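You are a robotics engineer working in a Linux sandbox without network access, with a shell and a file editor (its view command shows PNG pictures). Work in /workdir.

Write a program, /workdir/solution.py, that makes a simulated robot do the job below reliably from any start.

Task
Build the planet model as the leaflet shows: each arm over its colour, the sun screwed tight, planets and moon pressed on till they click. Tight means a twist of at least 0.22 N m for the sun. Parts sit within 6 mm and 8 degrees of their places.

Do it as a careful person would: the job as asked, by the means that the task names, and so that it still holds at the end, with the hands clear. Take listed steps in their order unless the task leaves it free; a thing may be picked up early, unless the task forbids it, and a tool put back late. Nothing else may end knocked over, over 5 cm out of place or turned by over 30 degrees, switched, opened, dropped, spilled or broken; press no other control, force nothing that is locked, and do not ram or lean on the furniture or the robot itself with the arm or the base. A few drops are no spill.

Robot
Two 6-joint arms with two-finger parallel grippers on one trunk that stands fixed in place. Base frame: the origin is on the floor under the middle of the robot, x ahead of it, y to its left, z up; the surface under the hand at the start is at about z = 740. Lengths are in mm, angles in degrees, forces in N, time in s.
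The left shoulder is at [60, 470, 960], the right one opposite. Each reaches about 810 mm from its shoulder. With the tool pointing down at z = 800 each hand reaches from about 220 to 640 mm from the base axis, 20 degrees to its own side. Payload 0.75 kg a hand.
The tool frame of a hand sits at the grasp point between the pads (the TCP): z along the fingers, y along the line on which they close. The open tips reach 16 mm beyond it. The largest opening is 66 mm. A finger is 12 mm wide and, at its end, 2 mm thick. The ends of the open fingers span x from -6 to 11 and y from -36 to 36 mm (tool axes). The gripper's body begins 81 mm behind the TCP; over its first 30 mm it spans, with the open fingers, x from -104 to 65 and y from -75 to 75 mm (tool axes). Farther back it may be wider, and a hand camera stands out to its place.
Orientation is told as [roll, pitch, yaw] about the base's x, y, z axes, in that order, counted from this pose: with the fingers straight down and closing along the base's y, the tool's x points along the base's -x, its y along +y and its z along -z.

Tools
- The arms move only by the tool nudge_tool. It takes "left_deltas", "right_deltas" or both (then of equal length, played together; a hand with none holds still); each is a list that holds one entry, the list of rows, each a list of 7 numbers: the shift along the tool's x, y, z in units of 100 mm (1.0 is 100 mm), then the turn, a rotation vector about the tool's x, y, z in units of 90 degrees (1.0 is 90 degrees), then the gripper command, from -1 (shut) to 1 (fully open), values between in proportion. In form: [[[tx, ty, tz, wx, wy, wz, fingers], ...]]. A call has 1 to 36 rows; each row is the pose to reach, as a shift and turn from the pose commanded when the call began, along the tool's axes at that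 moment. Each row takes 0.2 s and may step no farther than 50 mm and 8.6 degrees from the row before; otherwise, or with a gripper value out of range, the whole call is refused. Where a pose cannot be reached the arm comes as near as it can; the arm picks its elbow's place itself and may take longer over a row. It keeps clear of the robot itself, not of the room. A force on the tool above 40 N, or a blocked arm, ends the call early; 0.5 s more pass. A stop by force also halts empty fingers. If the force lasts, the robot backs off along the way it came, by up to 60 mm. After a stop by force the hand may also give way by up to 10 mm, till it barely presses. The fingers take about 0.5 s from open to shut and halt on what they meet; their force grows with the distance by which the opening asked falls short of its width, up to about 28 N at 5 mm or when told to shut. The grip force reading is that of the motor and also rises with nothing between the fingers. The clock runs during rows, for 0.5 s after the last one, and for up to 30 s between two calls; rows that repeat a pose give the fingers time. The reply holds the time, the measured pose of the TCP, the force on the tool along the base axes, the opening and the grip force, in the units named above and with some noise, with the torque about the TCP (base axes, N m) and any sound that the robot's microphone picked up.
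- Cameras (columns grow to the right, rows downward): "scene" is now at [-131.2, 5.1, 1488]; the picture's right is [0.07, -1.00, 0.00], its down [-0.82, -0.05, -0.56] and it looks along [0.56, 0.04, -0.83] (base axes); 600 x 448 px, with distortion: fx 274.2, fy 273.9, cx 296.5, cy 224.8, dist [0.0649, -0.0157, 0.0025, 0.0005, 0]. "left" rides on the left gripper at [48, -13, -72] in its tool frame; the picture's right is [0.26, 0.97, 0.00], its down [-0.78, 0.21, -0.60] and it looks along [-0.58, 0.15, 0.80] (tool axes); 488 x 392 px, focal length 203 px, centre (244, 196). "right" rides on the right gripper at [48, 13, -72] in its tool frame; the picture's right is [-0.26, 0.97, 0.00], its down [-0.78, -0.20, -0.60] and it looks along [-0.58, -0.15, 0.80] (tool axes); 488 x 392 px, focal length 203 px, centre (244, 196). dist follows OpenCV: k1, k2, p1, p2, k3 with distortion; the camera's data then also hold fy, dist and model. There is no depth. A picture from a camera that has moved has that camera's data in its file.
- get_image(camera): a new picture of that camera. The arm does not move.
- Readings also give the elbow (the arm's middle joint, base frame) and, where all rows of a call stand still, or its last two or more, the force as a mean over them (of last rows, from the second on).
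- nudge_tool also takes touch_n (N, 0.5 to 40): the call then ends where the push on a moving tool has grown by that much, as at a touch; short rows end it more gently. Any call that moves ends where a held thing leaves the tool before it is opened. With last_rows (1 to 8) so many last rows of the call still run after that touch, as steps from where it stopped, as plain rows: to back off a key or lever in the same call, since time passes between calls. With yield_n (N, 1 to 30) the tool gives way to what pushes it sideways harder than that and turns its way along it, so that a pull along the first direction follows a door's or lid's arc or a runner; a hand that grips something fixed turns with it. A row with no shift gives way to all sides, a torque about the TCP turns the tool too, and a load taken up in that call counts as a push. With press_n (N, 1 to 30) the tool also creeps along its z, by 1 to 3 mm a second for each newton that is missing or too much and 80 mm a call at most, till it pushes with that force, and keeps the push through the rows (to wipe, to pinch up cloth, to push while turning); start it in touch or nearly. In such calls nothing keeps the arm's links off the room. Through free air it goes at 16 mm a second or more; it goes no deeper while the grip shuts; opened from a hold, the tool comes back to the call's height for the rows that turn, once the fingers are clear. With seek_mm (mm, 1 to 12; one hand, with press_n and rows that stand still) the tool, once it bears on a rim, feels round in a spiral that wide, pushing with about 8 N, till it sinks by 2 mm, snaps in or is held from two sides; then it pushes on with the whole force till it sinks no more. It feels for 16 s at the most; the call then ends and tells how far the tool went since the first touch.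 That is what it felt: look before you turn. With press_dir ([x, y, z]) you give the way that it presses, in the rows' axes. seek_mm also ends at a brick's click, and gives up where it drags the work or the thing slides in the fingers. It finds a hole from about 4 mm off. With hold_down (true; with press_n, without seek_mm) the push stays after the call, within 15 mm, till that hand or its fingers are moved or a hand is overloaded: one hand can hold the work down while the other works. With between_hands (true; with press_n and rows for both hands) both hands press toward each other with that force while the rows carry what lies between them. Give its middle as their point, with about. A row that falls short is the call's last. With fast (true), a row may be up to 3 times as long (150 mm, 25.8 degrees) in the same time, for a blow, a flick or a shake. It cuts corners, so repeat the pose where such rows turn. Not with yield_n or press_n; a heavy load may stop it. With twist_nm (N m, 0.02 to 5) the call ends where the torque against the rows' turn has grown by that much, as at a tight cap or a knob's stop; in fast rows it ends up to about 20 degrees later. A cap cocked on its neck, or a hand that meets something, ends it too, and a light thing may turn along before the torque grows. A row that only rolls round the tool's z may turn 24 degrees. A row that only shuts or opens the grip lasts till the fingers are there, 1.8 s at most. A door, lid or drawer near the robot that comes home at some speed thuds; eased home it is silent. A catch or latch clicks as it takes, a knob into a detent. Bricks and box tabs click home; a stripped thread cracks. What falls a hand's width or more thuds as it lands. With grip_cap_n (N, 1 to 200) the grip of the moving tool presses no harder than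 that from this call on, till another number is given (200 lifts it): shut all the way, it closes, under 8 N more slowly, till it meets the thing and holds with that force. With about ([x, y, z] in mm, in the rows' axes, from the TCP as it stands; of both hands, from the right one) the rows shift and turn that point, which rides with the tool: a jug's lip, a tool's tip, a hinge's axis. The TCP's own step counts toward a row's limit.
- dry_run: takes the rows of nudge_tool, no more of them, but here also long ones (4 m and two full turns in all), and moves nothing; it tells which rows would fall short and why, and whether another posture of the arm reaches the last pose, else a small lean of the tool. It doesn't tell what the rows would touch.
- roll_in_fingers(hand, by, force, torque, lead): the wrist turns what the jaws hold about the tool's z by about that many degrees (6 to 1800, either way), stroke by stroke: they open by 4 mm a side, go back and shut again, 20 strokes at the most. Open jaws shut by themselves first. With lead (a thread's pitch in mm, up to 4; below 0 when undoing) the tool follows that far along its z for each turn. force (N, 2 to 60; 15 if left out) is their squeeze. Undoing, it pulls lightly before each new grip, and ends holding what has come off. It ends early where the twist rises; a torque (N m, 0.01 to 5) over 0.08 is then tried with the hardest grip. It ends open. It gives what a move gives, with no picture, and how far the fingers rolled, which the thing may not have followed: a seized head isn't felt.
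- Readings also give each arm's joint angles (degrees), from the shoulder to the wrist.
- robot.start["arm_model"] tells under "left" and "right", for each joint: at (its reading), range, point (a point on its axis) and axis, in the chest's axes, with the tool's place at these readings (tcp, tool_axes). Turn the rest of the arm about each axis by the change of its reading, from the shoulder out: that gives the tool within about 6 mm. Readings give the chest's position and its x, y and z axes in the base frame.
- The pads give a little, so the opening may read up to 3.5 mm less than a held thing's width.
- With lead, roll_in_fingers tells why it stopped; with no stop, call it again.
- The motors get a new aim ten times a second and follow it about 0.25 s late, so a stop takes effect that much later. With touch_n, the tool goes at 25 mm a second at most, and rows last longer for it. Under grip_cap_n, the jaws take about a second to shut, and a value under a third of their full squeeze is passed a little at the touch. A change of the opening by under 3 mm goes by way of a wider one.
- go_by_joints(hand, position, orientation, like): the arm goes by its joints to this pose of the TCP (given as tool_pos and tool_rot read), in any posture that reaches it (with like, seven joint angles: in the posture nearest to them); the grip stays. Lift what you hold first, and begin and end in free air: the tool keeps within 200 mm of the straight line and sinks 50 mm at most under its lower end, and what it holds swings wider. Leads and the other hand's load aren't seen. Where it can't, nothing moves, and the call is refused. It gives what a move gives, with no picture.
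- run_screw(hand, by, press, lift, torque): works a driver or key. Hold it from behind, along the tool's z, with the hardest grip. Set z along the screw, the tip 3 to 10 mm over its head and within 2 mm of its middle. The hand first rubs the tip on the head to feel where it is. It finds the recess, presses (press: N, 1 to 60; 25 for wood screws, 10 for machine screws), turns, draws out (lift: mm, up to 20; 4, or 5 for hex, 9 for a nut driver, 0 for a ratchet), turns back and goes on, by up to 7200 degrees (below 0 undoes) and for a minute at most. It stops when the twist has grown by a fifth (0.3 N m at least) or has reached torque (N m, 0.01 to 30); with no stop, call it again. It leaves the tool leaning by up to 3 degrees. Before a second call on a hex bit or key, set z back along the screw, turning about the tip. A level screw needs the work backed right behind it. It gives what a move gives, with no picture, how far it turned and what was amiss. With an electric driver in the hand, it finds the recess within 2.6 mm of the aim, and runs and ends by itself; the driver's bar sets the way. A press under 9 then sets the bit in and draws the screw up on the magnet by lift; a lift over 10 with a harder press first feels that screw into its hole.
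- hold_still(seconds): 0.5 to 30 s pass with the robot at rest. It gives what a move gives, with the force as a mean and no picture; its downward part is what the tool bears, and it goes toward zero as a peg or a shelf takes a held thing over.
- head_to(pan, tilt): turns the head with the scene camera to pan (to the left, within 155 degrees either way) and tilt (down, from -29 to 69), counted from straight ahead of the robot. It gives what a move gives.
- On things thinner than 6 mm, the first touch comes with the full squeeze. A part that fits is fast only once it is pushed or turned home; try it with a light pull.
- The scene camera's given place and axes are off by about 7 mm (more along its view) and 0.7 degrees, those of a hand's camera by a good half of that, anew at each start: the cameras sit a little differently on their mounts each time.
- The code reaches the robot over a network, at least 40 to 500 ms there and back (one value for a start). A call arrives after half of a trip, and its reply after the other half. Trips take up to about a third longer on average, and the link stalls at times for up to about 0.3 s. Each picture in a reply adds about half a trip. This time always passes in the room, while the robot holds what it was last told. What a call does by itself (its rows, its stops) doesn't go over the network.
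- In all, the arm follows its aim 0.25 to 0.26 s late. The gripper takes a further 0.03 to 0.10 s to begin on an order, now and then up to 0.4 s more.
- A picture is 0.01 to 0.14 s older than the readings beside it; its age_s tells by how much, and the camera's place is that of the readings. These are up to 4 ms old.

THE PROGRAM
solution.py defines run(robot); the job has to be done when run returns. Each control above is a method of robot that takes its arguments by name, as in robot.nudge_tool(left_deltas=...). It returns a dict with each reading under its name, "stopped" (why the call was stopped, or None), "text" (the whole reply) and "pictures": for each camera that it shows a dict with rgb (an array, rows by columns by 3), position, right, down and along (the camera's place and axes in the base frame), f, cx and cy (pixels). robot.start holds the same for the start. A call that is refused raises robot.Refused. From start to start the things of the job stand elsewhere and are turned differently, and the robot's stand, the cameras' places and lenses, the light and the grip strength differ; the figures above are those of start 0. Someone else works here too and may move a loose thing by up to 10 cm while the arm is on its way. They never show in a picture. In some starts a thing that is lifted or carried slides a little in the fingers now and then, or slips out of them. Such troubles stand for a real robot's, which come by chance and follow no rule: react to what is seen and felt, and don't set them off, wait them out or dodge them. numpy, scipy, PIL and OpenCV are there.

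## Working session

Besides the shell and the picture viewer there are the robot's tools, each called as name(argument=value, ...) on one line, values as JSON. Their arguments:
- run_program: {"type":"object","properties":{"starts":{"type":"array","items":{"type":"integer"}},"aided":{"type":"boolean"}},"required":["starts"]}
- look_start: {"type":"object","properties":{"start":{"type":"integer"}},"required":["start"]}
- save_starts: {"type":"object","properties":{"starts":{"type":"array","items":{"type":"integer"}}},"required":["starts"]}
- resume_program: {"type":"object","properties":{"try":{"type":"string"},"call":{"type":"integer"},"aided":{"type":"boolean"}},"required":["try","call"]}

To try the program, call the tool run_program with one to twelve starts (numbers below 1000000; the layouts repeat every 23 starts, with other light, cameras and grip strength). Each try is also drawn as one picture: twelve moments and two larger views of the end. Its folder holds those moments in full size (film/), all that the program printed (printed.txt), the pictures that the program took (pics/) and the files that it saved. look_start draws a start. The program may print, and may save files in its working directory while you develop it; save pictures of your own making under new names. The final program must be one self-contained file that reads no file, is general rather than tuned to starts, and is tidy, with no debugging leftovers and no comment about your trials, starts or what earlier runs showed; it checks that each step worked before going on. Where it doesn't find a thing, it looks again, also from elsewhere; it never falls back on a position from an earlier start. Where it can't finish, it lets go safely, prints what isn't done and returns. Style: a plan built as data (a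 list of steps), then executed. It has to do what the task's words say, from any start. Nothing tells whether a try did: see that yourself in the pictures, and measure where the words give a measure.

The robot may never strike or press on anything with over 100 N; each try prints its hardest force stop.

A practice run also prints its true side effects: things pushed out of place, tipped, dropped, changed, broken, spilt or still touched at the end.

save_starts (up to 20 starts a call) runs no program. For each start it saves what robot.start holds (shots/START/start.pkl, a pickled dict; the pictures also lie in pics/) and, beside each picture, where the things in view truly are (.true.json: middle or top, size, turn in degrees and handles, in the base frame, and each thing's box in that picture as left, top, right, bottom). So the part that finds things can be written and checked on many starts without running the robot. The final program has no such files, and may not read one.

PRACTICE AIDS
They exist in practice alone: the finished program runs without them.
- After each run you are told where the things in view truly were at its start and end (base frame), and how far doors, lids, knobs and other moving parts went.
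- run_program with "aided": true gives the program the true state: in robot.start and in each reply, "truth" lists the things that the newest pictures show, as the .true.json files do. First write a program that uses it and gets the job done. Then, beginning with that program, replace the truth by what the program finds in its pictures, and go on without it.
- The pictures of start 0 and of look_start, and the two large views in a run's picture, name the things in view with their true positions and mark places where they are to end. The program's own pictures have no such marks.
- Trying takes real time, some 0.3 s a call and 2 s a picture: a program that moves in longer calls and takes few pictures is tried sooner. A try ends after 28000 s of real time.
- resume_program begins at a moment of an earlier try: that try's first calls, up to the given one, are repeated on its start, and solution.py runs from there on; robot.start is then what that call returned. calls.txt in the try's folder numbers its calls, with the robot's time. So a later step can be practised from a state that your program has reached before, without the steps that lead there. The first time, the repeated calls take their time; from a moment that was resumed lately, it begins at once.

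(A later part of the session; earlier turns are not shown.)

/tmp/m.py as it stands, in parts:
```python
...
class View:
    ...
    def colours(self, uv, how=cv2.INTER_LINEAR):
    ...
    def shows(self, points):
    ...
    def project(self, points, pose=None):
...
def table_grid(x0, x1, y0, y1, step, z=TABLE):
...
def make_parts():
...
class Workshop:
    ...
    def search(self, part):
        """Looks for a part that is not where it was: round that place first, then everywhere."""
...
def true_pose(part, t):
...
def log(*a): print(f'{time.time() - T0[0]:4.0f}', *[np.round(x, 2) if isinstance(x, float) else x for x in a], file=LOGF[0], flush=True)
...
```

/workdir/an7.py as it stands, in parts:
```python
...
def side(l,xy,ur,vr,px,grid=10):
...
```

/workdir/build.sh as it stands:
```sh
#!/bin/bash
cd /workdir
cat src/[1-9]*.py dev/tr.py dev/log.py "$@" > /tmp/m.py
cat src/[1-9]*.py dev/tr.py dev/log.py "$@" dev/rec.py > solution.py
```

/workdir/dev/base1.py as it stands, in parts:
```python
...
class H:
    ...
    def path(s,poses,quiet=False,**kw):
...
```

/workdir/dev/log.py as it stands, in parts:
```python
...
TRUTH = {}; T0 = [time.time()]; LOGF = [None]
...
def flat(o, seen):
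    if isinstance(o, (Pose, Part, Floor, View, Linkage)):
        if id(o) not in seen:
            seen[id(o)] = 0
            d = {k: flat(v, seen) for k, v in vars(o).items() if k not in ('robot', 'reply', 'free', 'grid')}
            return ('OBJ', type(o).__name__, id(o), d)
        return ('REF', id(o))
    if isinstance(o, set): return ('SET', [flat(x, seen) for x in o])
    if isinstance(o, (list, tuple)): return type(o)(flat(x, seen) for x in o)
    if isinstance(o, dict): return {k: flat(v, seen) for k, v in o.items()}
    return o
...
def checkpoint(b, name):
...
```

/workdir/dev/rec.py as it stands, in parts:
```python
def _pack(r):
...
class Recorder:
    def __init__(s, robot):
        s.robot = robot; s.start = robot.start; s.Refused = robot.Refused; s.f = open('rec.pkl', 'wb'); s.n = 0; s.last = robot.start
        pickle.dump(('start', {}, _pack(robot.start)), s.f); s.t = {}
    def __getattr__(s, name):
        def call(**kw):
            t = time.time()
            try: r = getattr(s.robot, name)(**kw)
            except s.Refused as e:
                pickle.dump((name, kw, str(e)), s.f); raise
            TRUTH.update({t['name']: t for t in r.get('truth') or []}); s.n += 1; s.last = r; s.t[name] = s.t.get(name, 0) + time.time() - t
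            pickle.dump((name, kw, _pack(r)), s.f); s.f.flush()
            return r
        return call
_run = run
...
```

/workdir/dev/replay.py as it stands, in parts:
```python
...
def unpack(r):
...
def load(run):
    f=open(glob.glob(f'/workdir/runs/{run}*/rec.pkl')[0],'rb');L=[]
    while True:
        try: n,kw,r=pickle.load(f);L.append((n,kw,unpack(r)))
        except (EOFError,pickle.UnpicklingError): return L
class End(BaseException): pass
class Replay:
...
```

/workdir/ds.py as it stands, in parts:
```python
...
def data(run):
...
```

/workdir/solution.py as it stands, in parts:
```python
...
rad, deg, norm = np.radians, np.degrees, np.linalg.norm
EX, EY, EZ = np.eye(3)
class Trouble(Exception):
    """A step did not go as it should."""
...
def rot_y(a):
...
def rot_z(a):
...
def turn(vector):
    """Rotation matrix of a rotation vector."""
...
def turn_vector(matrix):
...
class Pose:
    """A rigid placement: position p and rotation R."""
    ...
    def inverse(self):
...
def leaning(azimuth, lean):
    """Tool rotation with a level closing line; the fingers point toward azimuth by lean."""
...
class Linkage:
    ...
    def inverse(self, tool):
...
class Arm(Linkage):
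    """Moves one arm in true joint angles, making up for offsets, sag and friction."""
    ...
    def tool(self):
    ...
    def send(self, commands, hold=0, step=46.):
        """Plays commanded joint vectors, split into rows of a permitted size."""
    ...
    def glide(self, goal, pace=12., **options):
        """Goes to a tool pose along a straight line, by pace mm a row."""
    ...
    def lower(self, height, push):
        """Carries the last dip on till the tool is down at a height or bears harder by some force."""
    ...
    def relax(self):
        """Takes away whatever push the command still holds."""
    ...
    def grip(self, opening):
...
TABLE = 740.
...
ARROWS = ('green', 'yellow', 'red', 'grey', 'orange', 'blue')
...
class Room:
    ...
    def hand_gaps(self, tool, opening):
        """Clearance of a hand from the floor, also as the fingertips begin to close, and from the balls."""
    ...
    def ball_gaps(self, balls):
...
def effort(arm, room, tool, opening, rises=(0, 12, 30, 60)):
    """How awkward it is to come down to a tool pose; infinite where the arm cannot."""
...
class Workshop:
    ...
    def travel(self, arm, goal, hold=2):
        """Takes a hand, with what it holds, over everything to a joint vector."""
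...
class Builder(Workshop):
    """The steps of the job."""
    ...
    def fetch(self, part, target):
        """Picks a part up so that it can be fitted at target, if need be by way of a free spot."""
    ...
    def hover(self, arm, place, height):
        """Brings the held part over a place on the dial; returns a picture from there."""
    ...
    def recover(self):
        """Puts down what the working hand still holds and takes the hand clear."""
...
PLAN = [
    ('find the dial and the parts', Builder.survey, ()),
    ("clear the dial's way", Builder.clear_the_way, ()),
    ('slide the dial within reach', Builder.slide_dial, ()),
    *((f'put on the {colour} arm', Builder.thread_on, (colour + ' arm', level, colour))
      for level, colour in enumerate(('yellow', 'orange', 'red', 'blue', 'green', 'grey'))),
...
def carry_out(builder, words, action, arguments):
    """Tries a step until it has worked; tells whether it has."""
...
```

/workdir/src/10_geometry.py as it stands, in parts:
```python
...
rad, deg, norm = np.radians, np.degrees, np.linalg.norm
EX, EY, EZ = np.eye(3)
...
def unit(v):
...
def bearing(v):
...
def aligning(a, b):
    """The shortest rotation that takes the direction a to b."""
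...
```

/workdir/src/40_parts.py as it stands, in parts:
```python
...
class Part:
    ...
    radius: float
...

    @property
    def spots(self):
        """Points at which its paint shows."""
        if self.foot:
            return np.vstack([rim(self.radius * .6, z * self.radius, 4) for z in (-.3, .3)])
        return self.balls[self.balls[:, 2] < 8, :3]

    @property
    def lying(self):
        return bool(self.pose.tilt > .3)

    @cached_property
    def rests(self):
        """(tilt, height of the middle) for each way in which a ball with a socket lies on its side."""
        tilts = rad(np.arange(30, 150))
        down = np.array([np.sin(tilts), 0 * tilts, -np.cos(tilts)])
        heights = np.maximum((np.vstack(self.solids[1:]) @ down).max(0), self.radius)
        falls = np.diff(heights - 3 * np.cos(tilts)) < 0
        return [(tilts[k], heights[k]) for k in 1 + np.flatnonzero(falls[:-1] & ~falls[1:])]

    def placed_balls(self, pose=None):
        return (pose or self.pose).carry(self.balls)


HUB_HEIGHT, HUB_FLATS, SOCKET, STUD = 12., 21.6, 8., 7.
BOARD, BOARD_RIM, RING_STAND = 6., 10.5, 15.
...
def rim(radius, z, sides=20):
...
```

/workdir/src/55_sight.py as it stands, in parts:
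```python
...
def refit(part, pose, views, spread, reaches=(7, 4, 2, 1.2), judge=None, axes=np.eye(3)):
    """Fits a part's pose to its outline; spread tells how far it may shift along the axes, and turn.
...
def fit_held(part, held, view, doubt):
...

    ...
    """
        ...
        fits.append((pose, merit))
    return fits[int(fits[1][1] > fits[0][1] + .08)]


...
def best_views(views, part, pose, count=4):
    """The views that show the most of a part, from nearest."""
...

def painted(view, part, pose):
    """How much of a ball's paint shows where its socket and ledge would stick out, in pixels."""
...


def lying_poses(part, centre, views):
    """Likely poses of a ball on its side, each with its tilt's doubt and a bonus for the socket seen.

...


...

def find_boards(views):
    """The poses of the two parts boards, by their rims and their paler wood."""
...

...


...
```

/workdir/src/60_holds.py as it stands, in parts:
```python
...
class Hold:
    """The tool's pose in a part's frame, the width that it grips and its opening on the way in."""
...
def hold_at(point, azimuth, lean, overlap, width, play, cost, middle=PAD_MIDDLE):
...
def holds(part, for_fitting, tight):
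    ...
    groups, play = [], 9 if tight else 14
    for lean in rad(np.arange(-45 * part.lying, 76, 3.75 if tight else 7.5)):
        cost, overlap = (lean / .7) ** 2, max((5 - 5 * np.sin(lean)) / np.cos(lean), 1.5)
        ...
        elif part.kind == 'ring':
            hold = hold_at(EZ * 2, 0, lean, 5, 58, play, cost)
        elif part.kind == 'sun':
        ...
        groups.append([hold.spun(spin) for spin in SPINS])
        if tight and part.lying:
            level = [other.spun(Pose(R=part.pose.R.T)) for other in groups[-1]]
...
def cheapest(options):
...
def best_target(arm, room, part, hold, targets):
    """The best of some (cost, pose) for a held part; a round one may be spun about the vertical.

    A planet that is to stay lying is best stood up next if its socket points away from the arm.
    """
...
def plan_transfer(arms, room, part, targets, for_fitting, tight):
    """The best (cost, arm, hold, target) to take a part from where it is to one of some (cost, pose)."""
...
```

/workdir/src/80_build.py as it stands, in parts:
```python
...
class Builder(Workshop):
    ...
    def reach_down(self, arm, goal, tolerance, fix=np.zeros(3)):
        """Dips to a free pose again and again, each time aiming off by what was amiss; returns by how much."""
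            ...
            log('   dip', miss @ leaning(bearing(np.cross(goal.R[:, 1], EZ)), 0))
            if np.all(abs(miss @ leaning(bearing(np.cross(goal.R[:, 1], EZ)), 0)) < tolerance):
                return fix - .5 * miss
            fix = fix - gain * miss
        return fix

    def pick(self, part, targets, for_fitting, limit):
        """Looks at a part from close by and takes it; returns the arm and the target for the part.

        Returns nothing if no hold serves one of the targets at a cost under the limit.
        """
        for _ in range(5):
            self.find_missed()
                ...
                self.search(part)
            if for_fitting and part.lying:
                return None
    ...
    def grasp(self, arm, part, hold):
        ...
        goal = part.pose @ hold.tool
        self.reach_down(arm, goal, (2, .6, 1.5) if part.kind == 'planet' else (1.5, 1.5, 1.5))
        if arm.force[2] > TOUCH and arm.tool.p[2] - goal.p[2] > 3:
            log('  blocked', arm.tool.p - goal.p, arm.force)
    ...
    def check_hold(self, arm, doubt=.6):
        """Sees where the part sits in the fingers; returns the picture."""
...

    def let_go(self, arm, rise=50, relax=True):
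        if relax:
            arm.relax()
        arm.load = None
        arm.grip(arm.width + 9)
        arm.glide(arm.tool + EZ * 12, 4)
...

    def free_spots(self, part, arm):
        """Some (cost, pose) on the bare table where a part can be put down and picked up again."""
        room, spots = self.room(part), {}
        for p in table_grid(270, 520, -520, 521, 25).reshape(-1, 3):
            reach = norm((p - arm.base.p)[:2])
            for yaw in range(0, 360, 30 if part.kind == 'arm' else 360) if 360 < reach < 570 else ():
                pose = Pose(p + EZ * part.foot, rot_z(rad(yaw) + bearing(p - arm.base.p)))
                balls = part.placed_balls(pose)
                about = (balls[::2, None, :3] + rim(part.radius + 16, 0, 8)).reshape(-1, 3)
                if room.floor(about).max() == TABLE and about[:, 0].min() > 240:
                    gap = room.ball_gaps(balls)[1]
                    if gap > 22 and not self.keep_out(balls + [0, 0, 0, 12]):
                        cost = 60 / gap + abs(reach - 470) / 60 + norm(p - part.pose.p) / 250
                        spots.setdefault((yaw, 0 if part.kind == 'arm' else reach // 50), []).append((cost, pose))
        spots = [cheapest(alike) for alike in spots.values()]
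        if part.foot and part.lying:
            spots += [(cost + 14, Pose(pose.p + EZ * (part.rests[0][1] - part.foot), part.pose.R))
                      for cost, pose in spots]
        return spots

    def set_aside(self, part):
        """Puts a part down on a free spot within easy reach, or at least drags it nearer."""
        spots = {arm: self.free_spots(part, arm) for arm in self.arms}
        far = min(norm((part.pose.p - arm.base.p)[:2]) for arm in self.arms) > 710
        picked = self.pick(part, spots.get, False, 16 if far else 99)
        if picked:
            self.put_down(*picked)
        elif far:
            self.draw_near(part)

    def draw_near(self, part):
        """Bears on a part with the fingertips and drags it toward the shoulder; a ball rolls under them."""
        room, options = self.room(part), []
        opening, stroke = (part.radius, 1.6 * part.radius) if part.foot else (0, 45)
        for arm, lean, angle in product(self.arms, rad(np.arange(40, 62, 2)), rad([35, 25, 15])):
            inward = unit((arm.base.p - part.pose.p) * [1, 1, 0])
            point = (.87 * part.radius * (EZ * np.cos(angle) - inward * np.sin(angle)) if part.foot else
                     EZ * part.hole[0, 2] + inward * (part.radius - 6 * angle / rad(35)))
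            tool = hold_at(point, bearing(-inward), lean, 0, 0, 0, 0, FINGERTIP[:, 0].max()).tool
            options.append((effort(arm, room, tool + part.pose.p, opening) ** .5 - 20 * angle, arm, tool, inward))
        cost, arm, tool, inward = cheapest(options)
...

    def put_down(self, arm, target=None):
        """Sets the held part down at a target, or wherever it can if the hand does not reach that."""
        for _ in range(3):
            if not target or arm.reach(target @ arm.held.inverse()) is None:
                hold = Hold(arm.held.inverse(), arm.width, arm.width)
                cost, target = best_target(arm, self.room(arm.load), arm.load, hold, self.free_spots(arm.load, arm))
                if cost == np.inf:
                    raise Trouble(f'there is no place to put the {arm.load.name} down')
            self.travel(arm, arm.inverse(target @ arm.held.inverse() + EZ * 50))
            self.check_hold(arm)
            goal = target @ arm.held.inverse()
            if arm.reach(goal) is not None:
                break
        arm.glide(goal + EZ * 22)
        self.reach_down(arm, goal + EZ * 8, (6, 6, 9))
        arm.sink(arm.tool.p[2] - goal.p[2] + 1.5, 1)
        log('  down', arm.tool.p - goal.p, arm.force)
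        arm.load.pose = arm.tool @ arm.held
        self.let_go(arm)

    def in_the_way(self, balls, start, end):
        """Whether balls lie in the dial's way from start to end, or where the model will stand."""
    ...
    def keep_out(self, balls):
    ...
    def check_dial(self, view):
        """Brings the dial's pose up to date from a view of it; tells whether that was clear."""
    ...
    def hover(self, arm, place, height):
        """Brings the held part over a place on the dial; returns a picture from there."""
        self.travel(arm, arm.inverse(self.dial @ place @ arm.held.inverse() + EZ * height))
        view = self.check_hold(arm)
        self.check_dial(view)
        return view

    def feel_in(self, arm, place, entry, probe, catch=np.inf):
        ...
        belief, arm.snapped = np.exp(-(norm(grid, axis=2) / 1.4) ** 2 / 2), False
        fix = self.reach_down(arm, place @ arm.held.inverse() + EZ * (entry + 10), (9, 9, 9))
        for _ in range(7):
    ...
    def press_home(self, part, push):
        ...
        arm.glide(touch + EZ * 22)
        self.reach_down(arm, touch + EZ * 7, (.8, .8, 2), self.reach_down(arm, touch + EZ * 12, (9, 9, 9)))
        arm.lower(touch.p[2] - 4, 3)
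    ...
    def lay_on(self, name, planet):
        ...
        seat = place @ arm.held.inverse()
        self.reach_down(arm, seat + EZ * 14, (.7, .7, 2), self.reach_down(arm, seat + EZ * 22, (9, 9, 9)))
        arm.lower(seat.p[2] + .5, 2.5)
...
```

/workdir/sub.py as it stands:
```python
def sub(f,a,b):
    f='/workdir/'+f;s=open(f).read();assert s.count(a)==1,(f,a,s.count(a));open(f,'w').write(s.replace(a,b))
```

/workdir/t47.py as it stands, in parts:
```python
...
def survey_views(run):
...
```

```bash
cd /workdir && python3 - <<'E'
from sub import sub
sub('src/55_sight.py','''def painted(view, part, pose):''','''def band_axis(part, centre, views):
    """The axis of a banded ball, up to its sign: the direction that is square to all the bands."""
    disc, bands = table_grid(-.8, .81, -.8, .81, .04, 0), []
    depth = np.sqrt(np.maximum(1 - (disc ** 2).sum(2), 0))
    for view in views:
        points = centre + part.radius * (disc + EZ * depth[..., None]) @ aligning(EZ, unit(view.pose.p - centre)).T
        red, green, _ = np.log(view.colours(view.project(points)) + 6).transpose(2, 0, 1)
        paling, steps = np.gradient(cv2.GaussianBlur(green - red, (0, 0), .7)), np.gradient(points, axis=(0, 1))
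        along = steps[1] * paling[0][..., None] - steps[0] * paling[1][..., None]
        bands.append(along[cv2.erode((view.shows(points) & (depth > .55)).astype('u1'), np.ones((3, 3))) > 0])
    bands, weights = np.vstack(bands), 1
    for _ in range(6):
        axis = np.linalg.eigh(bands.T * weights @ bands)[1][:, 0]
        weights = 1 / (1 + (unit(bands) @ axis / .2) ** 2)
    return axis


def painted(view, part, pose):''')
E
./build.sh; cat > t54.py <<'E'
from t47 import *
n='orange planet'
def sets():
    for run in RUNS:
        scene,V,d,T,arms,off=data(run);yield run,V,T,off
    for run in ['031_start70','031_start72','031_start80','031_start86']:
        b,V,T=survey_views(run);yield run,V,T,b.parts[n].pose.p-true_pose(b.parts[n],T[n]).p
part=make_parts()[n]
for run,V,T,off in sets():
    if n not in T: continue
    p=true_pose(part,T[n])+off;vs=best_views(V,part,p);p,me=refit(part,p,vs,[10,10,5,0,0,0])
    f=lambda a:deg([np.arccos(abs(a[2])),bearing(a*np.sign(a[2]))]).round(0)
    print(run,T[n]['tilt'],round(me,2),p.p[2].round(1),f(band_axis(part,p.p,vs)),'|',*[f(band_axis(part,p.p,[v])) for v in vs],[round(norm(v.pose.p-p.p)) for v in vs],'off by 3',f(band_axis(part,p.p-3*EZ,vs)))
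E
python3 t54.py
```

```text
012_start3 61 0.71 757.5 [  60. -105.] | [  61. -104.] [  57. -104.] [  61. -105.] [  62. -104.] [312, 318, 406, 408] off by 3 [  56. -106.]
012_start10 82 0.61 760.7 [83.  9.] | [83. 10.] [82.  7.] [232, 490] off by 3 [80.  9.]
012_start18 0 0.72 768.2 [   0. -114.] | [  0. -84.] [   0. -171.] [  0. -89.] [   0. -165.] [225, 235, 238, 257] off by 3 [ 2. -1.]
014_start24 0 0.72 767.3 [   1. -168.] | [   1. -178.] [  1. 166.] [   1. -129.] [   1. -169.] [166, 176, 200, 233] off by 3 [2. 6.]
014_start29 79 0.64 759.7 [ 79. 149.] | [ 79. 149.] [ 81. 148.] [ 78. 150.] [ 79. 148.] [124, 149, 189, 182] off by 3 [ 79. 148.]
014_start34 0 0.74 767.2 [ 1. 20.] | [ 2. 54.] [ 2. 18.] [   1. -119.] [ 2. -5.] [149, 188, 255, 288] off by 3 [ 3. -6.]
014_start42 0 0.74 772.7 [   1. -101.] | [  1. -14.] [  2. -84.] [  1. 157.] [   2. -115.] [95, 153, 156, 186] off by 3 [  4. -79.]
031_start70 0 0.71 765.7 [  1. -43.] | [  1. -52.] [ 0. 89.] [  1. -10.] [  1. -47.] [309, 342, 364, 425] off by 3 [ 4. 12.]
031_start72 61 0.65 757.6 [  59. -106.] | [  61. -104.] [  61. -106.] [  52. -109.] [  62. -105.] [301, 317, 366, 401] off by 3 [  54. -108.]
031_start80 0 0.7 767.9 [  1. -27.] | [  2. -32.] [ 3. 14.] [  4. 141.] [284, 254, 538] off by 3 [  4. -43.]
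031_start86 0 0.64 767.8 [   1. -101.] | [  4. -56.] [   2. -147.] [ 2. 77.] [   1. -142.] [284, 339, 369, 380] off by 3 [  1. -33.]
```

```bash
cd /workdir && cat > t55.py <<'E'
import re,glob,sys,collections
C=collections.Counter()
for f in sorted(sum([glob.glob(f'runs/{a}*/log.txt') for a in sys.argv[1:]],[])):
    name=None
    for l in open(f):
        g=re.search(r' (?:plan|found|drag) (\w+(?: arm| planet| ring| moon| collar)?)',l)
        if g: name=g[1]
        g=re.search(r'(seen|found).*?\] \[\s*(\S+)\s+(\S+?)\s*\] (\S+) \[err (.*) tilt (\d+)',l)
        if g and float(g[4])>.28:
            bad=abs(float(g[3])-int(g[6]))>10;C[name,bad]+=1
            if bad and name!='orange planet': print(f[5:17],name,l.strip()[:130])
print({k[0]:(C[k[0],False],v) for k,v in C.items() if k[1]})
E
python3 t55.py 031 033
```

```text
033_start101 planet ring 2437 found planet ring [ 527.2 -265.   751.7] [0. 0.] 0.59 [err [ 1.8 -0.1  6.7] tilt 16]
033_start101 planet ring 2448   seen [-0.4 -0.4  0.7] [0. 0.] 0.47 [err [ 1.4 -0.5  7.5] tilt 16]
033_start101 planet ring 2603 found planet ring [528.5 -88.6 746.6] [0. 0.] 0.53 [err [2.  5.4 8.6] tilt 169]
033_start101 planet ring 2635 found planet ring [528.4 -88.7 747.2] [0. 0.] 0.43 [err [1.9 5.3 9.2] tilt 169]
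033_start101 planet ring 2665 found planet ring [528.5 -89.9 744.6] [0. 0.] 0.55 [err [2.  4.1 6.7] tilt 169]
033_start98/ green planet 1381 found green planet [ 337.3 -233.   752.9] [0. 0.] 0.73 [err [ 0.  -1.3  2.8] tilt 170]
033_start98/ green planet 1387   seen [ 0.7 -0.2 -2.7] [-122.3   72.1] 0.61 [err [ 0.8 -1.5  0. ] tilt 170]
033_start98/ green planet 1400   seen [-0.4  0.2 -1.2] [-122.3   72.1] 0.61 [err [ 0.4 -1.3 -1.2] tilt 170]
{'orange planet': (84, 21), 'planet ring': (25, 5), 'green planet': (37, 3)}
```

```bash
cd /workdir && awk '/CHECKPOINT step 10 /,/CHECKPOINT step 11 /' runs/033_start98/log.txt | grep -v "   dip\|twist\|lower\|stroke" | cut -c1-150 | head -50; grep -n "green planet" runs/033_start98/log.txt | head -5 | cut -c1-140; python3 - <<'E'
import sys;sys.path[:0]=['/tmp'];from m import *
for n,p in make_parts().items():
    if p.foot: print(n,[(round(deg(t)),round(h,1)) for t,h in p.rests])
E
```

```text
1302 CHECKPOINT step 10 call 559
1302 plan green planet right 1.5 [ 30.  35.  96.   6.  42. -35.] [57. 25. 85.  1. 62. -3.] lean 8
1306 missed green planet [err [ 14.2 -18.1   6.9] tilt 71]
1306   seen [0. 0. 0.] [0. 0.] 0.0 [err [ 14.2 -18.1   6.9] tilt 71]
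1309 missed green planet [err [ 14.2 -18.1   6.9] tilt 71]
1313 missed green planet [err [ 14.2 -18.1   6.9] tilt 71]
1315 missed green planet [err [ 14.2 -18.1   6.9] tilt 71]
1317 missed green planet [err [ 14.2 -18.1   6.9] tilt 71]
1319 missed green planet [err [ 14.2 -18.1   6.9] tilt 71]
1320 found green planet [ 443.7 -206.9  755.4] [141.2  72. ] 0.93 [err [-2.5  1.8 -0.9] tilt 71]
1320 plan green planet right 6.3 [ 49.  40.  97. -46.  51. 120.] [30. 45. 88. 27. 76. 33.] lean 38
1327   seen [ 0.6 -0.2 -0.2] [140.7  71.7] 0.93 [err [-1.9  1.5 -1.1] tilt 71]
1340   grip 18.4 [ 3.2 -0.1  9.3] [ 3.6 -0.3  9.1] [-4.4 -4.   7.4]
1345   held [-0.5 -0.1 -0.2] [ 0.1  0.  -0.2] 0.68 [err [-2.2  1.7 -0.3] tilt 72] mine 72
1351   held [0.  0.1 0.1] [ 0.  0. -0.] 0.68 [err [ 0.3 -1.1 -0.5] tilt 0] mine 1
1358   down [ 3.3 -3.2 -0.1] [-5.7 -3.4  6.9]
1362 plan green planet right 1.3 [ 40.  28. 114.  10.  34. -56.] [57. 25. 85.  1. 62. -3.] lean 8
1366 missed green planet [err [11.  33.5  7.8] tilt 170]
1366   seen [0. 0. 0.] [163.4   0.4] -0.18 [err [11.  33.5  7.8] tilt 170]
1368 missed green planet [err [11.  33.5  7.8] tilt 170]
1373 missed green planet [err [11.  33.5  7.8] tilt 170]
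1376 missed green planet [err [11.  33.5  7.8] tilt 170]
1378 missed green planet [err [11.  33.5  7.8] tilt 170]
1380 missed green planet [err [11.  33.5  7.8] tilt 170]
1381 found green planet [ 337.3 -233.   752.9] [0. 0.] 0.73 [err [ 0.  -1.3  2.8] tilt 170]
1381 plan green planet right 1.6 [ 40.  26. 117.   0.  36. -35.] [57. 30. 77.  0. 73. -3.] lean 0
1387   seen [ 0.7 -0.2 -2.7] [-122.3   72.1] 0.61 [err [ 0.8 -1.5  0. ] tilt 170]
1389 plan green planet right 9.4 [ 38.  22. 128.  13.  19. 148.] [ -31.   44.  110.   81.   61. -150.] lean 60
1400   seen [-0.4  0.2 -1.2] [-122.3   72.1] 0.61 [err [ 0.4 -1.3 -1.2] tilt 170]
1408   grip 18.0 [3.6 0.4 9. ] [ 3.8 -0.   8.6] [0.  0.3 7.3]
1413   held [-0.1 -0.1 -0. ] [ 1.   0.3 -1.6] 0.36 [err [-0.5 -1.6 -2.9] tilt 168] mine 71
1423   held [ 0.  -0.5 -0.1] [ 0.   0.1 -0.1] 0.22 [err [ 6.5  4.5 -0.7] tilt 98] mine 0
1429   down [ 0.2 -3.5 -2.4] [-1.7  2.5  1.5]
1434 plan green planet right 1.2 [ -5.  33. 103.  -8.  39.  53.] [57. 25. 85.  1. 62. -3.] lean 8
1442   seen [-4.8 -8.8 -6.1] [40.9 71.8] 0.91 [err [ 4.2  2.4 -0.8] tilt 71]
1443 plan green planet right 16.7 [-14.  34. 103.  17.  41.  93.] [-6. 42. 86. -1. 63. -6.] lean 82
1449   seen [ 0.1  0.  -0.4] [40.5 72. ] 0.88 [err [ 4.3  2.4 -1.2] tilt 71]
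1455   grip 18.4 [ 2.2 -0.4 12.9] [ 2.4  0.1 12.3] [2.1 1.  0.4]
1458   held [-0.5 -0.1 -0.2] [-0.4  2.1 -0.7] 0.74 [err [ 4.4  1.7 -1.5] tilt 70] mine 70
1464   held [0.  0.1 0. ] [-0.  -0.5 -0.2] 0.72 [err [-1.7  1.  -0.8] tilt 72] mine 72
1473   down [-2.  -1.7 -1.2] [0.9 0.  4.9]
1477 plan green planet right 7.7 [  -6.   31.  110.   -5.   28. -161.] [ -31.   44.  110.   81.   61. -150.] lean 60
1485   seen [-0.1  0.1  0.1] [160.5  72. ] 0.9 [err [-1.3  0.2 -1.4] tilt 71]
1491   grip 18.6 [ 1.9  0.3 10.3] [ 2.3  0.2 10. ] [ 0.5 -0.3  1.5]
1494   held [-0.2 -0.2 -0.1] [-0.2  1.8  0.1] 0.75 [err [-1.6  0.9 -1.2] tilt 71] mine 73
1501   held [0. 0. 0.] [-0.   0.   0.1] 0.66 [err [ 2.7 -0.1 -0.7] tilt 2] mine 0
1508   down [ 0.8 -2.6 -0.5] [-2.5  2.6  4.1]
1514 plan green planet right 1.1 [ -5.  33. 103.  -8.  39.  52.] [57. 25. 85.  1. 62. -3.] lean 8
1523   seen [-0.6 -0.2 -0.3] [53.2  0.6] 0.73 [err [ 2.  -1.  -0.8] tilt 0]
1533   grip 18.4 [ 1.9 -0.1  8.4] [1.7 0.  8. ] [-0.5  0.   4.4]
13: 180 found green planet [ 460.5 -226.7  763.3] [0. 0.] 0.85 [err [ 0.2  0.3 -0.7] tilt 0]
309:1302 plan green planet right 1.5 [ 30.  35.  96.   6.  42. -35.] [57. 25. 85.  1. 62. -3.] lean 8
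310:1306 missed green planet [err [ 14.2 -18.1   6.9] tilt 71]
312:1309 missed green planet [err [ 14.2 -18.1   6.9] tilt 71]
313:1313 missed green planet [err [ 14.2 -18.1   6.9] tilt 71]
sun [(64, np.float64(25.3))]
yellow planet [(56, np.float64(17.7)), (121, np.float64(17.0))]
orange planet [(55, np.float64(20.0))]
red planet [(76, np.float64(8.5))]
blue planet [(70, np.float64(10.5))]
green planet [(72, np.float64(10.0))]
grey planet [(79, np.float64(7.5))]
white moon [(82, np.float64(6.5))]
```

```bash
cd /workdir && cat t45.py; python3 - <<'E'
from sub import sub
import re
# ---- parts
s=open('src/40_parts.py').read()
a=s.index('    @cached_property\n    def rests');b=s.index('    def placed_balls')
s=s[:a]+'''    @property
    def banded(self):
        return self.name == 'orange planet'

    def bottom(self, pose):
        """The height of its lowest point at a pose."""
        return min(pose.p[2] - solid if np.isscalar(solid) else pose(solid)[:, 2].min() for solid in self.solids)

    @cached_property
    def rests(self):
        """The rotations in which it lies steady on its side."""
        if self.kind == 'arm':
            return [rot_y(7.5 / self.pins[-1][0]) @ turn(EX * side * np.pi / 2) for side in (1, -1)]
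        if not self.foot:
            return [rot_y(np.pi / 2)] * (self.kind == 'collar')
        tilts = [rot_y(tilt) for tilt in rad(np.arange(30, 150))]
        falls = np.diff([-self.bottom(Pose(3 * R[:, 2], R)) for R in tilts]) < 0
        return [tilts[k] for k in 1 + np.flatnonzero(falls[:-1] & ~falls[1:])]

'''+s[b:]
open('src/40_parts.py','w').write(s)
# ---- sight
s=open('src/55_sight.py').read()
a=s.index('def lying_poses');b=s.index('def find_boards')
s=s[:a]+'''def ball_turns(part, centre, views):
    """Likely rotations of a ball, by its bands or by where its socket shows: (rotation, doubt, bonus)."""
    def gain(R):
        return sum(painted(view, part, Pose(centre, R)) for view in views)

    if part.banded:
        axis = band_axis(part, centre, views)
        groups = [([aligning(EZ, EZ if way[2] > .99 else way)], 0, .04 * (way[2] < -.2)) for way in (axis, -axis)]
    else:
        loose = [rot_y(tilt) for tilt in np.arange(Pose(R=part.rests[0]).tilt + .3, np.pi, .3)]
        groups = [([rot_z(yaw) @ R for yaw in rad(np.arange(0, 360, step)) for R in tilts], doubt, cost)
                  for tilts, step, doubt, cost in ((part.rests, 10, 1.5, 0), (loose, 20, 8, .05))]
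    upright = gain(np.eye(3))
    for rotations, doubt, cost in groups:
        R = max(rotations, key=gain)
        yield R, doubt, .03 * np.tanh((gain(R) - upright) / 20 - 1) * (R[2, 2] < 1) - cost


def other_poses(part, pose, views, ground):
    """Other ways in which a part that was fitted at a pose may rest: (pose, doubt of its tilt, bonus)."""
    middle = EZ * (0 if part.foot else part.hole[0, 2] / 2)

    def resting(R, centre=pose(middle)):
        height = np.median(ground(centre + rim(part.radius / 2, 0, 8))) - part.bottom(Pose(-R @ middle, R))
        ray = sum(unit(view.pose.p - centre) for view in views)
        return Pose(centre + ray * np.clip((height - centre[2]) / ray[2], -20, 20) - R @ middle, R)

    upright = resting(rot_z(pose.yaw))
    if not part.banded and (pose.tilt > .05 or abs(upright.p[2] - pose.p[2]) > 3):
        yield upright, 0, 0
    if part.foot:
        for R, doubt, bonus in ball_turns(part, pose.p, views):
            yield resting(R), doubt, bonus
            if part.radius < 9 and doubt < 2:
                yield resting(rot_z(np.pi) @ R, pose.p - SOCKET * R[:, 2]), doubt, bonus
    else:
        yield pose, 8, -.08
        for yaw, R in product([pose.yaw] if part.kind == 'arm' else rad(np.arange(0, 360, 45)), part.rests):
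            yield resting(rot_z(yaw) @ R), 2, -.05


def examine(part, guess, views, ground, rise=5.):
    """Fits a part that rests on the ground, about rise off a guess; returns its pose and how well it fits."""
    def judged(pose, merit):
        floors, bottom = ground(pose.p + rim(part.radius / 2, 0, 8)), part.bottom(pose)
        slack = 2 + (part.kind == 'ring') * RING_STAND * (pose.tilt > .1)
        return pose, merit - np.clip(.03 * (max(floors.min() - bottom, bottom - floors.max()) - slack), 0, .3)

    views, shift = best_views(views, part, guess), [10, 10, rise]
    if not views:
        return guess, 0
    yawing = 8 * (part.kind == 'arm' or guess.tilt > .3)
    first = pose, merit = judged(*refit(part, guess, views, shift + [0, 0, yawing], (9, 6, 4, 2, 1.2)))
    if merit > .1:
        merit *= not part.banded
        for other, doubt, bonus in other_poses(part, first[0], views, ground):
            turning = [doubt, doubt, 15 if doubt or part.kind == 'arm' else 0]
            other, fit = judged(*refit(part, other, views, shift + turning, (6, 4, 2, 1.2)))
            if fit + bonus > merit:
                pose, merit = other, fit + bonus
            if merit > .85:
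                break
    if part.kind != 'arm':
        pose = Pose(pose.p, aligning(guess.R[:, 2], pose.R[:, 2]) @ guess.R)
    return pose, merit


'''+s[b:]
open('src/55_sight.py','w').write(s)
sub('src/55_sight.py','''    return fits[int(fits[1][1] > fits[0][1] + .08)]
''','''    pose, merit = fits[int(fits[1][1] > fits[0][1] + .08)]
    if part.banded and merit > .3:
        axis = band_axis(part, pose.p, [view])
        if abs(axis @ pose.R[:, 2]) < np.cos(rad(2.5)):
            pose = Pose(pose.p, aligning(pose.R[:, 2], axis * np.sign(axis @ pose.R[:, 2])) @ pose.R)
    return pose, merit
''')
# ---- holds
sub('src/60_holds.py',"for lean in rad(np.arange(-45 * part.lying, 76, 3.75 if tight else 7.5)):",
 "steepest = 76 if for_fitting or not part.foot else max(deg(part.pose.tilt) + 45, 76)\n    for lean in rad(np.arange(-45 * part.lying, steepest, 3.75 if tight else 7.5)):")
sub('src/60_holds.py',"hold = hold_at(EZ * 2, 0, lean, 5, 58, play, cost)","hold = hold_at(EZ * 2, 0, lean, 1.2 - 5 * abs(np.sin(lean)) if tight else 5, 58, play, cost * (1 + 9 * tight))")
sub('src/60_holds.py',"if tight and part.lying:","if tight and part.lying and part.foot and lean < rad(76):")
sub('src/60_holds.py',"    A planet that is to stay lying is best stood up next if its socket points away from the arm.","    A part that is to stay lying is best stood up next if its foot points away from the arm.")
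# ---- build
f='src/80_build.py'
sub(f,'''            if np.all(abs(miss @ leaning(bearing(np.cross(goal.R[:, 1], EZ)), 0)) < tolerance):
                return fix - .5 * miss
            fix = fix - gain * miss
        return fix
''','''            fix = fix - gain * miss
            if np.all(abs(miss @ leaning(bearing(np.cross(goal.R[:, 1], EZ)), 0)) < tolerance):
                break
        return fix

    def approach(self, arm, goal, tolerance, clear):
        """Dips to a pose, after a trial that stays clear above it."""
        return self.reach_down(arm, goal, tolerance, self.reach_down(arm, goal + EZ * clear, np.inf))
''')
sub(f,"if for_fitting and part.lying:","if for_fitting and part.lying and not part.banded:")
sub(f,'''        self.reach_down(arm, goal, (2, .6, 1.5) if part.kind == 'planet' else (1.5, 1.5, 1.5))
''','''        self.approach(arm, goal, (2, .6, 1.5) if part.kind == 'planet' else 1.5, 11)
        if part.kind == 'ring' and self.room(part).hand_gaps(goal, arm.opening)[0] < 2:
            arm.lower(goal.p[2] - 2.5, 2.5)
''')
sub(f,'''    def let_go(self, arm, rise=50, relax=True):
        if relax:
            arm.relax()
        arm.load = None
        arm.grip(arm.width + 9)''','''    def aim(self, arm, targets):
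        """The best pose among some (cost, pose) for a part as it now sits in the fingers, if any serves."""
        hold = Hold(arm.held.inverse(), arm.width, arm.width)
        cost, pose = best_target(arm, self.room(arm.load), arm.load, hold, targets)
        return pose if cost < np.inf else None

    def let_go(self, arm, rise=50, relax=True, play=9):
        if relax:
            arm.relax()
        arm.load = None
        arm.grip(arm.width + play)''')
s=open(f).read()
a=s.index('    def free_spots');b=s.index('    def draw_near')
s=s[:a]+'''    def free_spots(self, part, arm):
        """Some (cost, pose) on the bare table where a part can be put down and picked up again.

        One that cannot be stood up in one go is laid on its side, or just turned as it lies.
        """
        room, spots, ways = self.room(part), {}, [(0, np.eye(3))]
        if part.lying:
            ways += [(14, R) for R in part.rests[:2 if part.kind == 'arm' else 1]]
            ways += [(20, part.pose.R)] * bool(part.foot)
        for p, (k, (more, R)) in product(table_grid(270, 520, -520, 521, 25).reshape(-1, 3), enumerate(ways)):
            reach = norm((p - arm.base.p)[:2])
            for yaw in range(0, 360, 30 if part.kind == 'arm' else 360) if 360 < reach < 570 else ():
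                pose = Pose(p - EZ * part.bottom(Pose(R=R)), rot_z(rad(yaw) + bearing(p - arm.base.p)) @ R)
                balls = part.placed_balls(pose)
                about = (balls[::2, None, :3] + rim(part.radius + 16, 0, 8)).reshape(-1, 3)
                if room.floor(about).max() == TABLE and about[:, 0].min() > 240:
                    gap = room.ball_gaps(balls)[1]
                    if gap > 22 and not self.keep_out(balls + [0, 0, 0, 12]):
                        cost = more + 60 / gap + abs(reach - 470) / 60 + norm(p - part.pose.p) / 250
                        spots.setdefault((k, yaw, 0 if part.kind == 'arm' else reach // 50), []).append((cost, pose))
        return [cheapest(alike) for alike in spots.values()]

    def set_aside(self, part, home=None):
        """Puts a part down on a free spot within easy reach, or at least drags it nearer.

        An arm is laid so that it can be taken from there to its home.
        """
        def onward(pose):
            if not home or part.kind != 'arm':
                return 0
            return min(plan_transfer(self.arms, room, replace(part, pose=pose), lambda _: [(0, home)], True, False)[0], 12)

        room = self.room(part)
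        spots = {arm: [(cost + onward(pose), pose) for cost, pose in self.free_spots(part, arm)] for arm in self.arms}
        far = min(norm((part.pose.p - arm.base.p)[:2]) for arm in self.arms) > 710
        picked = self.pick(part, spots.get, False, 22 if far else 99)
        if picked:
            self.put_down(*picked)
        elif far:
            self.draw_near(part)

'''+s[b:]
a=s.index('    def put_down');b=s.index('    def in_the_way')
s=s[:a]+'''    def put_down(self, arm, target=None):
        """Sets the held part down at a target, or wherever it can if the hand does not reach that."""
        for _ in range(3):
            if not target or arm.reach(target @ arm.held.inverse()) is None:
                target = self.aim(arm, self.free_spots(arm.load, arm))
                if not target:
                    raise Trouble(f'there is no place to put the {arm.load.name} down')
            self.travel(arm, arm.inverse(target @ arm.held.inverse() + EZ * 50))
            self.check_hold(arm)
            goal = target @ arm.held.inverse()
            if arm.reach(goal) is not None:
                break
        arm.glide(goal + EZ * 25)
        self.approach(arm, goal + EZ * 4, (4, 4, 1.5), 8)
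        arm.lower(goal.p[2] - 2.5, 2)
        log('  down', arm.tool.p - goal.p, deg(turn_vector(arm.tool.R @ goal.R.T)), arm.force)
        arm.load.pose = Pose([*arm.tool(arm.held.p)[:2], target.p[2]], target.R)
        self.let_go(arm, relax=False, play=20)

'''+s[b:]
open(f,'w').write(s)
sub(f,'''            if picked:
                return picked
            self.set_aside(part)
''','''            if picked:
                return picked[0], self.aim(picked[0], [(0, target)]) or picked[1]
            self.set_aside(part, target)
''')
sub(f,'''        self.travel(arm, arm.inverse(self.dial @ place @ arm.held.inverse() + EZ * height))
        view = self.check_hold(arm)
        self.check_dial(view)
        return view
''','''        def goal():
            if arm.reach(self.dial @ place @ arm.held.inverse()) is None:
                raise Trouble(f'the {arm.load.name} has slid too far in the fingers')
            return self.dial @ place @ arm.held.inverse()

        self.travel(arm, arm.inverse(goal() + EZ * height))
        view = self.check_hold(arm)
        goal()
        self.check_dial(view)
        return view
''')
sub(f,"fix = self.reach_down(arm, place @ arm.held.inverse() + EZ * (entry + 10), (9, 9, 9))","fix = self.reach_down(arm, place @ arm.held.inverse() + EZ * (entry + 10), np.inf)")
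sub(f,"self.reach_down(arm, touch + EZ * 7, (.8, .8, 2), self.reach_down(arm, touch + EZ * 12, (9, 9, 9)))","self.approach(arm, touch + EZ * 7, (.8, .8, 2), 5)")
sub(f,"self.reach_down(arm, seat + EZ * 14, (.7, .7, 2), self.reach_down(arm, seat + EZ * 22, (9, 9, 9)))","self.approach(arm, seat + EZ * 14, (.7, .7, 2), 8)")
E
./build.sh; python3 dev/lint.py solution.py | grep -v "unused local"; python3 - <<'E'
import sys;sys.path[:0]=['/tmp'];from m import *
for n,p in make_parts().items():
    print(n,[(round(deg(Pose(R=R).tilt)),round(float(-p.bottom(Pose(R=R))),1)) for R in p.rests],end='; ')
E
```

```text
from rp import *
import sys
P=make_parts();S=[]
for f in sorted(glob.glob('v/fits_031*.pkl'))[int(sys.argv[1])::2]:
    H,X=pickle.load(open(f,'rb'))
    S+=[dict(x,run=f[-6:-4]) for x in X if P[x['name']].foot and x['T'] and norm(x['r'][0].p-x['T']['centre'])<20]
t=time.time()
for s in S:
    p=P[s['name']];pose,merit=examine(p,s['guess'],s['views'],lambda q:s['z'],s['rise']);o=s['r']
    if s['T']['tilt']>20 or pose.tilt>.1 or o[0].tilt>.1: print(s['run'],s['n'],s['name'],len(s['views']),round(o[1],2),'->',round(merit,2),deg([bearing(o[0].R[:,2]),o[0].tilt]).round(),deg([bearing(pose.R[:,2]),pose.tilt]).round(),s['T']['tilt'])
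print(len(S),(time.time()-t)/len(S))
unused globals ['_', 'field', 'heard', 'restore', 'truth_now']
unused methods []
yellow arm [(90, 12.8), (90, 12.8)]; orange arm [(90, 12.8), (90, 12.8)]; red arm [(90, 12.9), (90, 12.9)]; blue arm [(90, 12.9), (90, 12.9)]; green arm [(90, 13.1), (90, 13.1)]; grey arm [(90, 13.3), (90, 13.3)]; sun [(64, 25.3)]; yellow planet [(56, 17.7), (121, 17.0)]; orange planet [(55, 20.0)]; red planet [(76, 8.5)]; blue planet [(70, 10.5)]; green planet [(72, 10.0)]; grey planet [(79, 7.5)]; white moon [(82, 6.5)]; brass collar [(90, 10.9)]; planet ring []; 
```

```bash
cd /workdir && python3 - <<'E'
from sub import sub
sub('dev/rec.py',"s.f = open('rec.pkl', 'wb');","s.k = 0; s.f = open('rec00.pkl', 'wb');")
sub('dev/rec.py',"            pickle.dump((name, kw, _pack(r)), s.f); s.f.flush()\n","            pickle.dump((name, kw, _pack(r)), s.f); s.f.flush()\n            if s.f.tell() > 30e6: s.k += 1; s.f = open(f'rec{s.k:02}.pkl', 'wb')\n")
sub('dev/replay.py',"""    f=open(glob.glob(f'/workdir/runs/{run}*/rec.pkl')[0],'rb');L=[]
    while True:
        try: n,kw,r=pickle.load(f);L.append((n,kw,unpack(r)))
        except (EOFError,pickle.UnpicklingError): return L
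""","""    L=[];d=(glob.glob(f'/workdir/runs/{run}') or glob.glob(f'/workdir/runs/{run}*'))[0]
    for name in sorted(glob.glob(d+'/rec*.pkl')):
        f=open(name,'rb')
        while True:
            try: n,kw,r=pickle.load(f);L.append((n,kw,unpack(r)))
            except (EOFError,pickle.UnpicklingError): break
    return L
""")
sub('dev/log.py',"if k not in ('robot', 'reply', 'free', 'grid')}","if k not in ('robot', 'reply', 'free', 'grid', 'rests')}")
E
cat >> dev/log.py <<'E'
_examine, EXAMS = examine, [None]
def examine(part, guess, views, ground, rise=5.):
    pose, merit = _examine(part, guess, views, ground, rise); t = TRUTH.get(part.name)
    if LOGF[0] and t and EXAMS[0] and norm((guess.p - t['centre'])[:2]) < (100 if part.kind == 'arm' else 25):
        pickle.dump(dict(name=part.name, guess=(guess.p, guess.R), rise=rise, T=t, D=TRUTH.get('star dial'), r=(pose.p, pose.R, merit), n=EXAMS[0].n,
                         views=[(v.n, v.pose.p, v.pose.R) for v in best_views(views, part, guess)]), open('exams.pkl', 'ab'))
    return pose, merit
_view = Arm.view
def view(arm):
    v = _view(arm); v.n = arm.robot.n; EXAMS[0] = arm.robot; return v
Arm.view = view
E
cat > dev/t_drop.py <<'E'

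def now(b, part):
    t = TRUTH.get(part.name); return (t['centre'], t['tilt']) if t else None
def drop(b, part, rng):
    spots = {arm: [(c + rng.uniform(0, 1.5), p) for c, p in b.free_spots(part, arm) if p.tilt < .1] for arm in b.arms}
    picked = b.pick(part, spots.get, False, 99)
    if not picked: raise Trouble('cannot pick for the drop')
    arm, spot = picked
    for _ in range(200):
        h, lo, hi = {'arm': (70, 10, 45), 'collar': (15, 50, 80), 'ring': (25, 0, 15)}.get(part.kind, (6, 35, 100))
        axis = spot.R[:, 0] * rng.choice([-1, 1]) if part.kind == 'arm' else rot_z(rng.uniform(0, 7))[:, 0]
        R = turn(axis * rad(rng.uniform(lo, hi))) @ (rot_z(rng.uniform(0, 7)) if part.kind != 'arm' else np.eye(3)) @ spot.R
        pose = Pose([*spot.p[:2], TABLE + h - part.bottom(Pose(R=R))], R)
        if effort(arm, b.room(part), pose @ arm.held.inverse(), 66) < 9: break
    else: pose = spot + EZ * h
    b.travel(arm, arm.inverse(pose @ arm.held.inverse() + EZ * 40)); arm.glide(pose @ arm.held.inverse(), hold=2)
    arm.grip(66); arm.send([], hold=8); arm.glide(arm.tool + EZ * 100, hold=2); arm.view()
    log('DROPPED', part.name, round(deg(pose.tilt)), now(b, part))
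    b.recover()
def virtual(b, name):
    part = b.parts[name]; home = Pose(b.dial.p + [40, -60, 127])
    arm, target = b.fetch(part, home)
    b.hover(arm, b.dial.inverse() @ target, 30)
    log('READY', name, now(b, part))
    b.put_down(arm); arm.view(); log('STOOD', name, now(b, part))
def run(robot):
    b = Builder(robot); rng = np.random.default_rng(int(np.asarray(robot.start['pictures']['left']['rgb']).sum()))
    for k in range(3): carry_out(b, *PLAN[k]); checkpoint(b, f'step {k}')
    small = list(rng.permutation(['green planet', 'grey planet', 'white moon', 'blue planet', 'red planet']))[:2]
    arms = [str(c) for c in rng.permutation(ARROWS)[:2]]
    jobs = [(c + ' arm', Builder.thread_on, (c + ' arm', k, c)) for k, c in enumerate(arms)] + [('brass collar', Builder.thread_on, ('brass collar', 2))]
    more = [(str(n), virtual, (str(n),)) for n in ['orange planet', small[0], 'planet ring', rng.choice(['sun', 'yellow planet']), small[1]]]
    globals()['ATTEMPTS'] = 2
    for name, action, args in more + jobs:
        log('JOB', name); carry_out(b, 'drop', drop, (b.parts[name], rng)); checkpoint(b, 'dropped ' + name)
        log('RESULT', name, carry_out(b, name, action, args))
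E
./build.sh dev/t_drop.py; python3 dev/lint.py solution.py | grep -v "unused local"; (python3 t45.py 0 > v/a.txt & python3 t45.py 1 > v/b.txt; wait) 2>&1 | tail -3; cat v/a.txt v/b.txt | tail -50
```

```text
unused globals ['_', 'field', 'heard', 'restore', 'truth_now']
unused methods []
7 0.2725292273930141
12 0.23186737298965454
```

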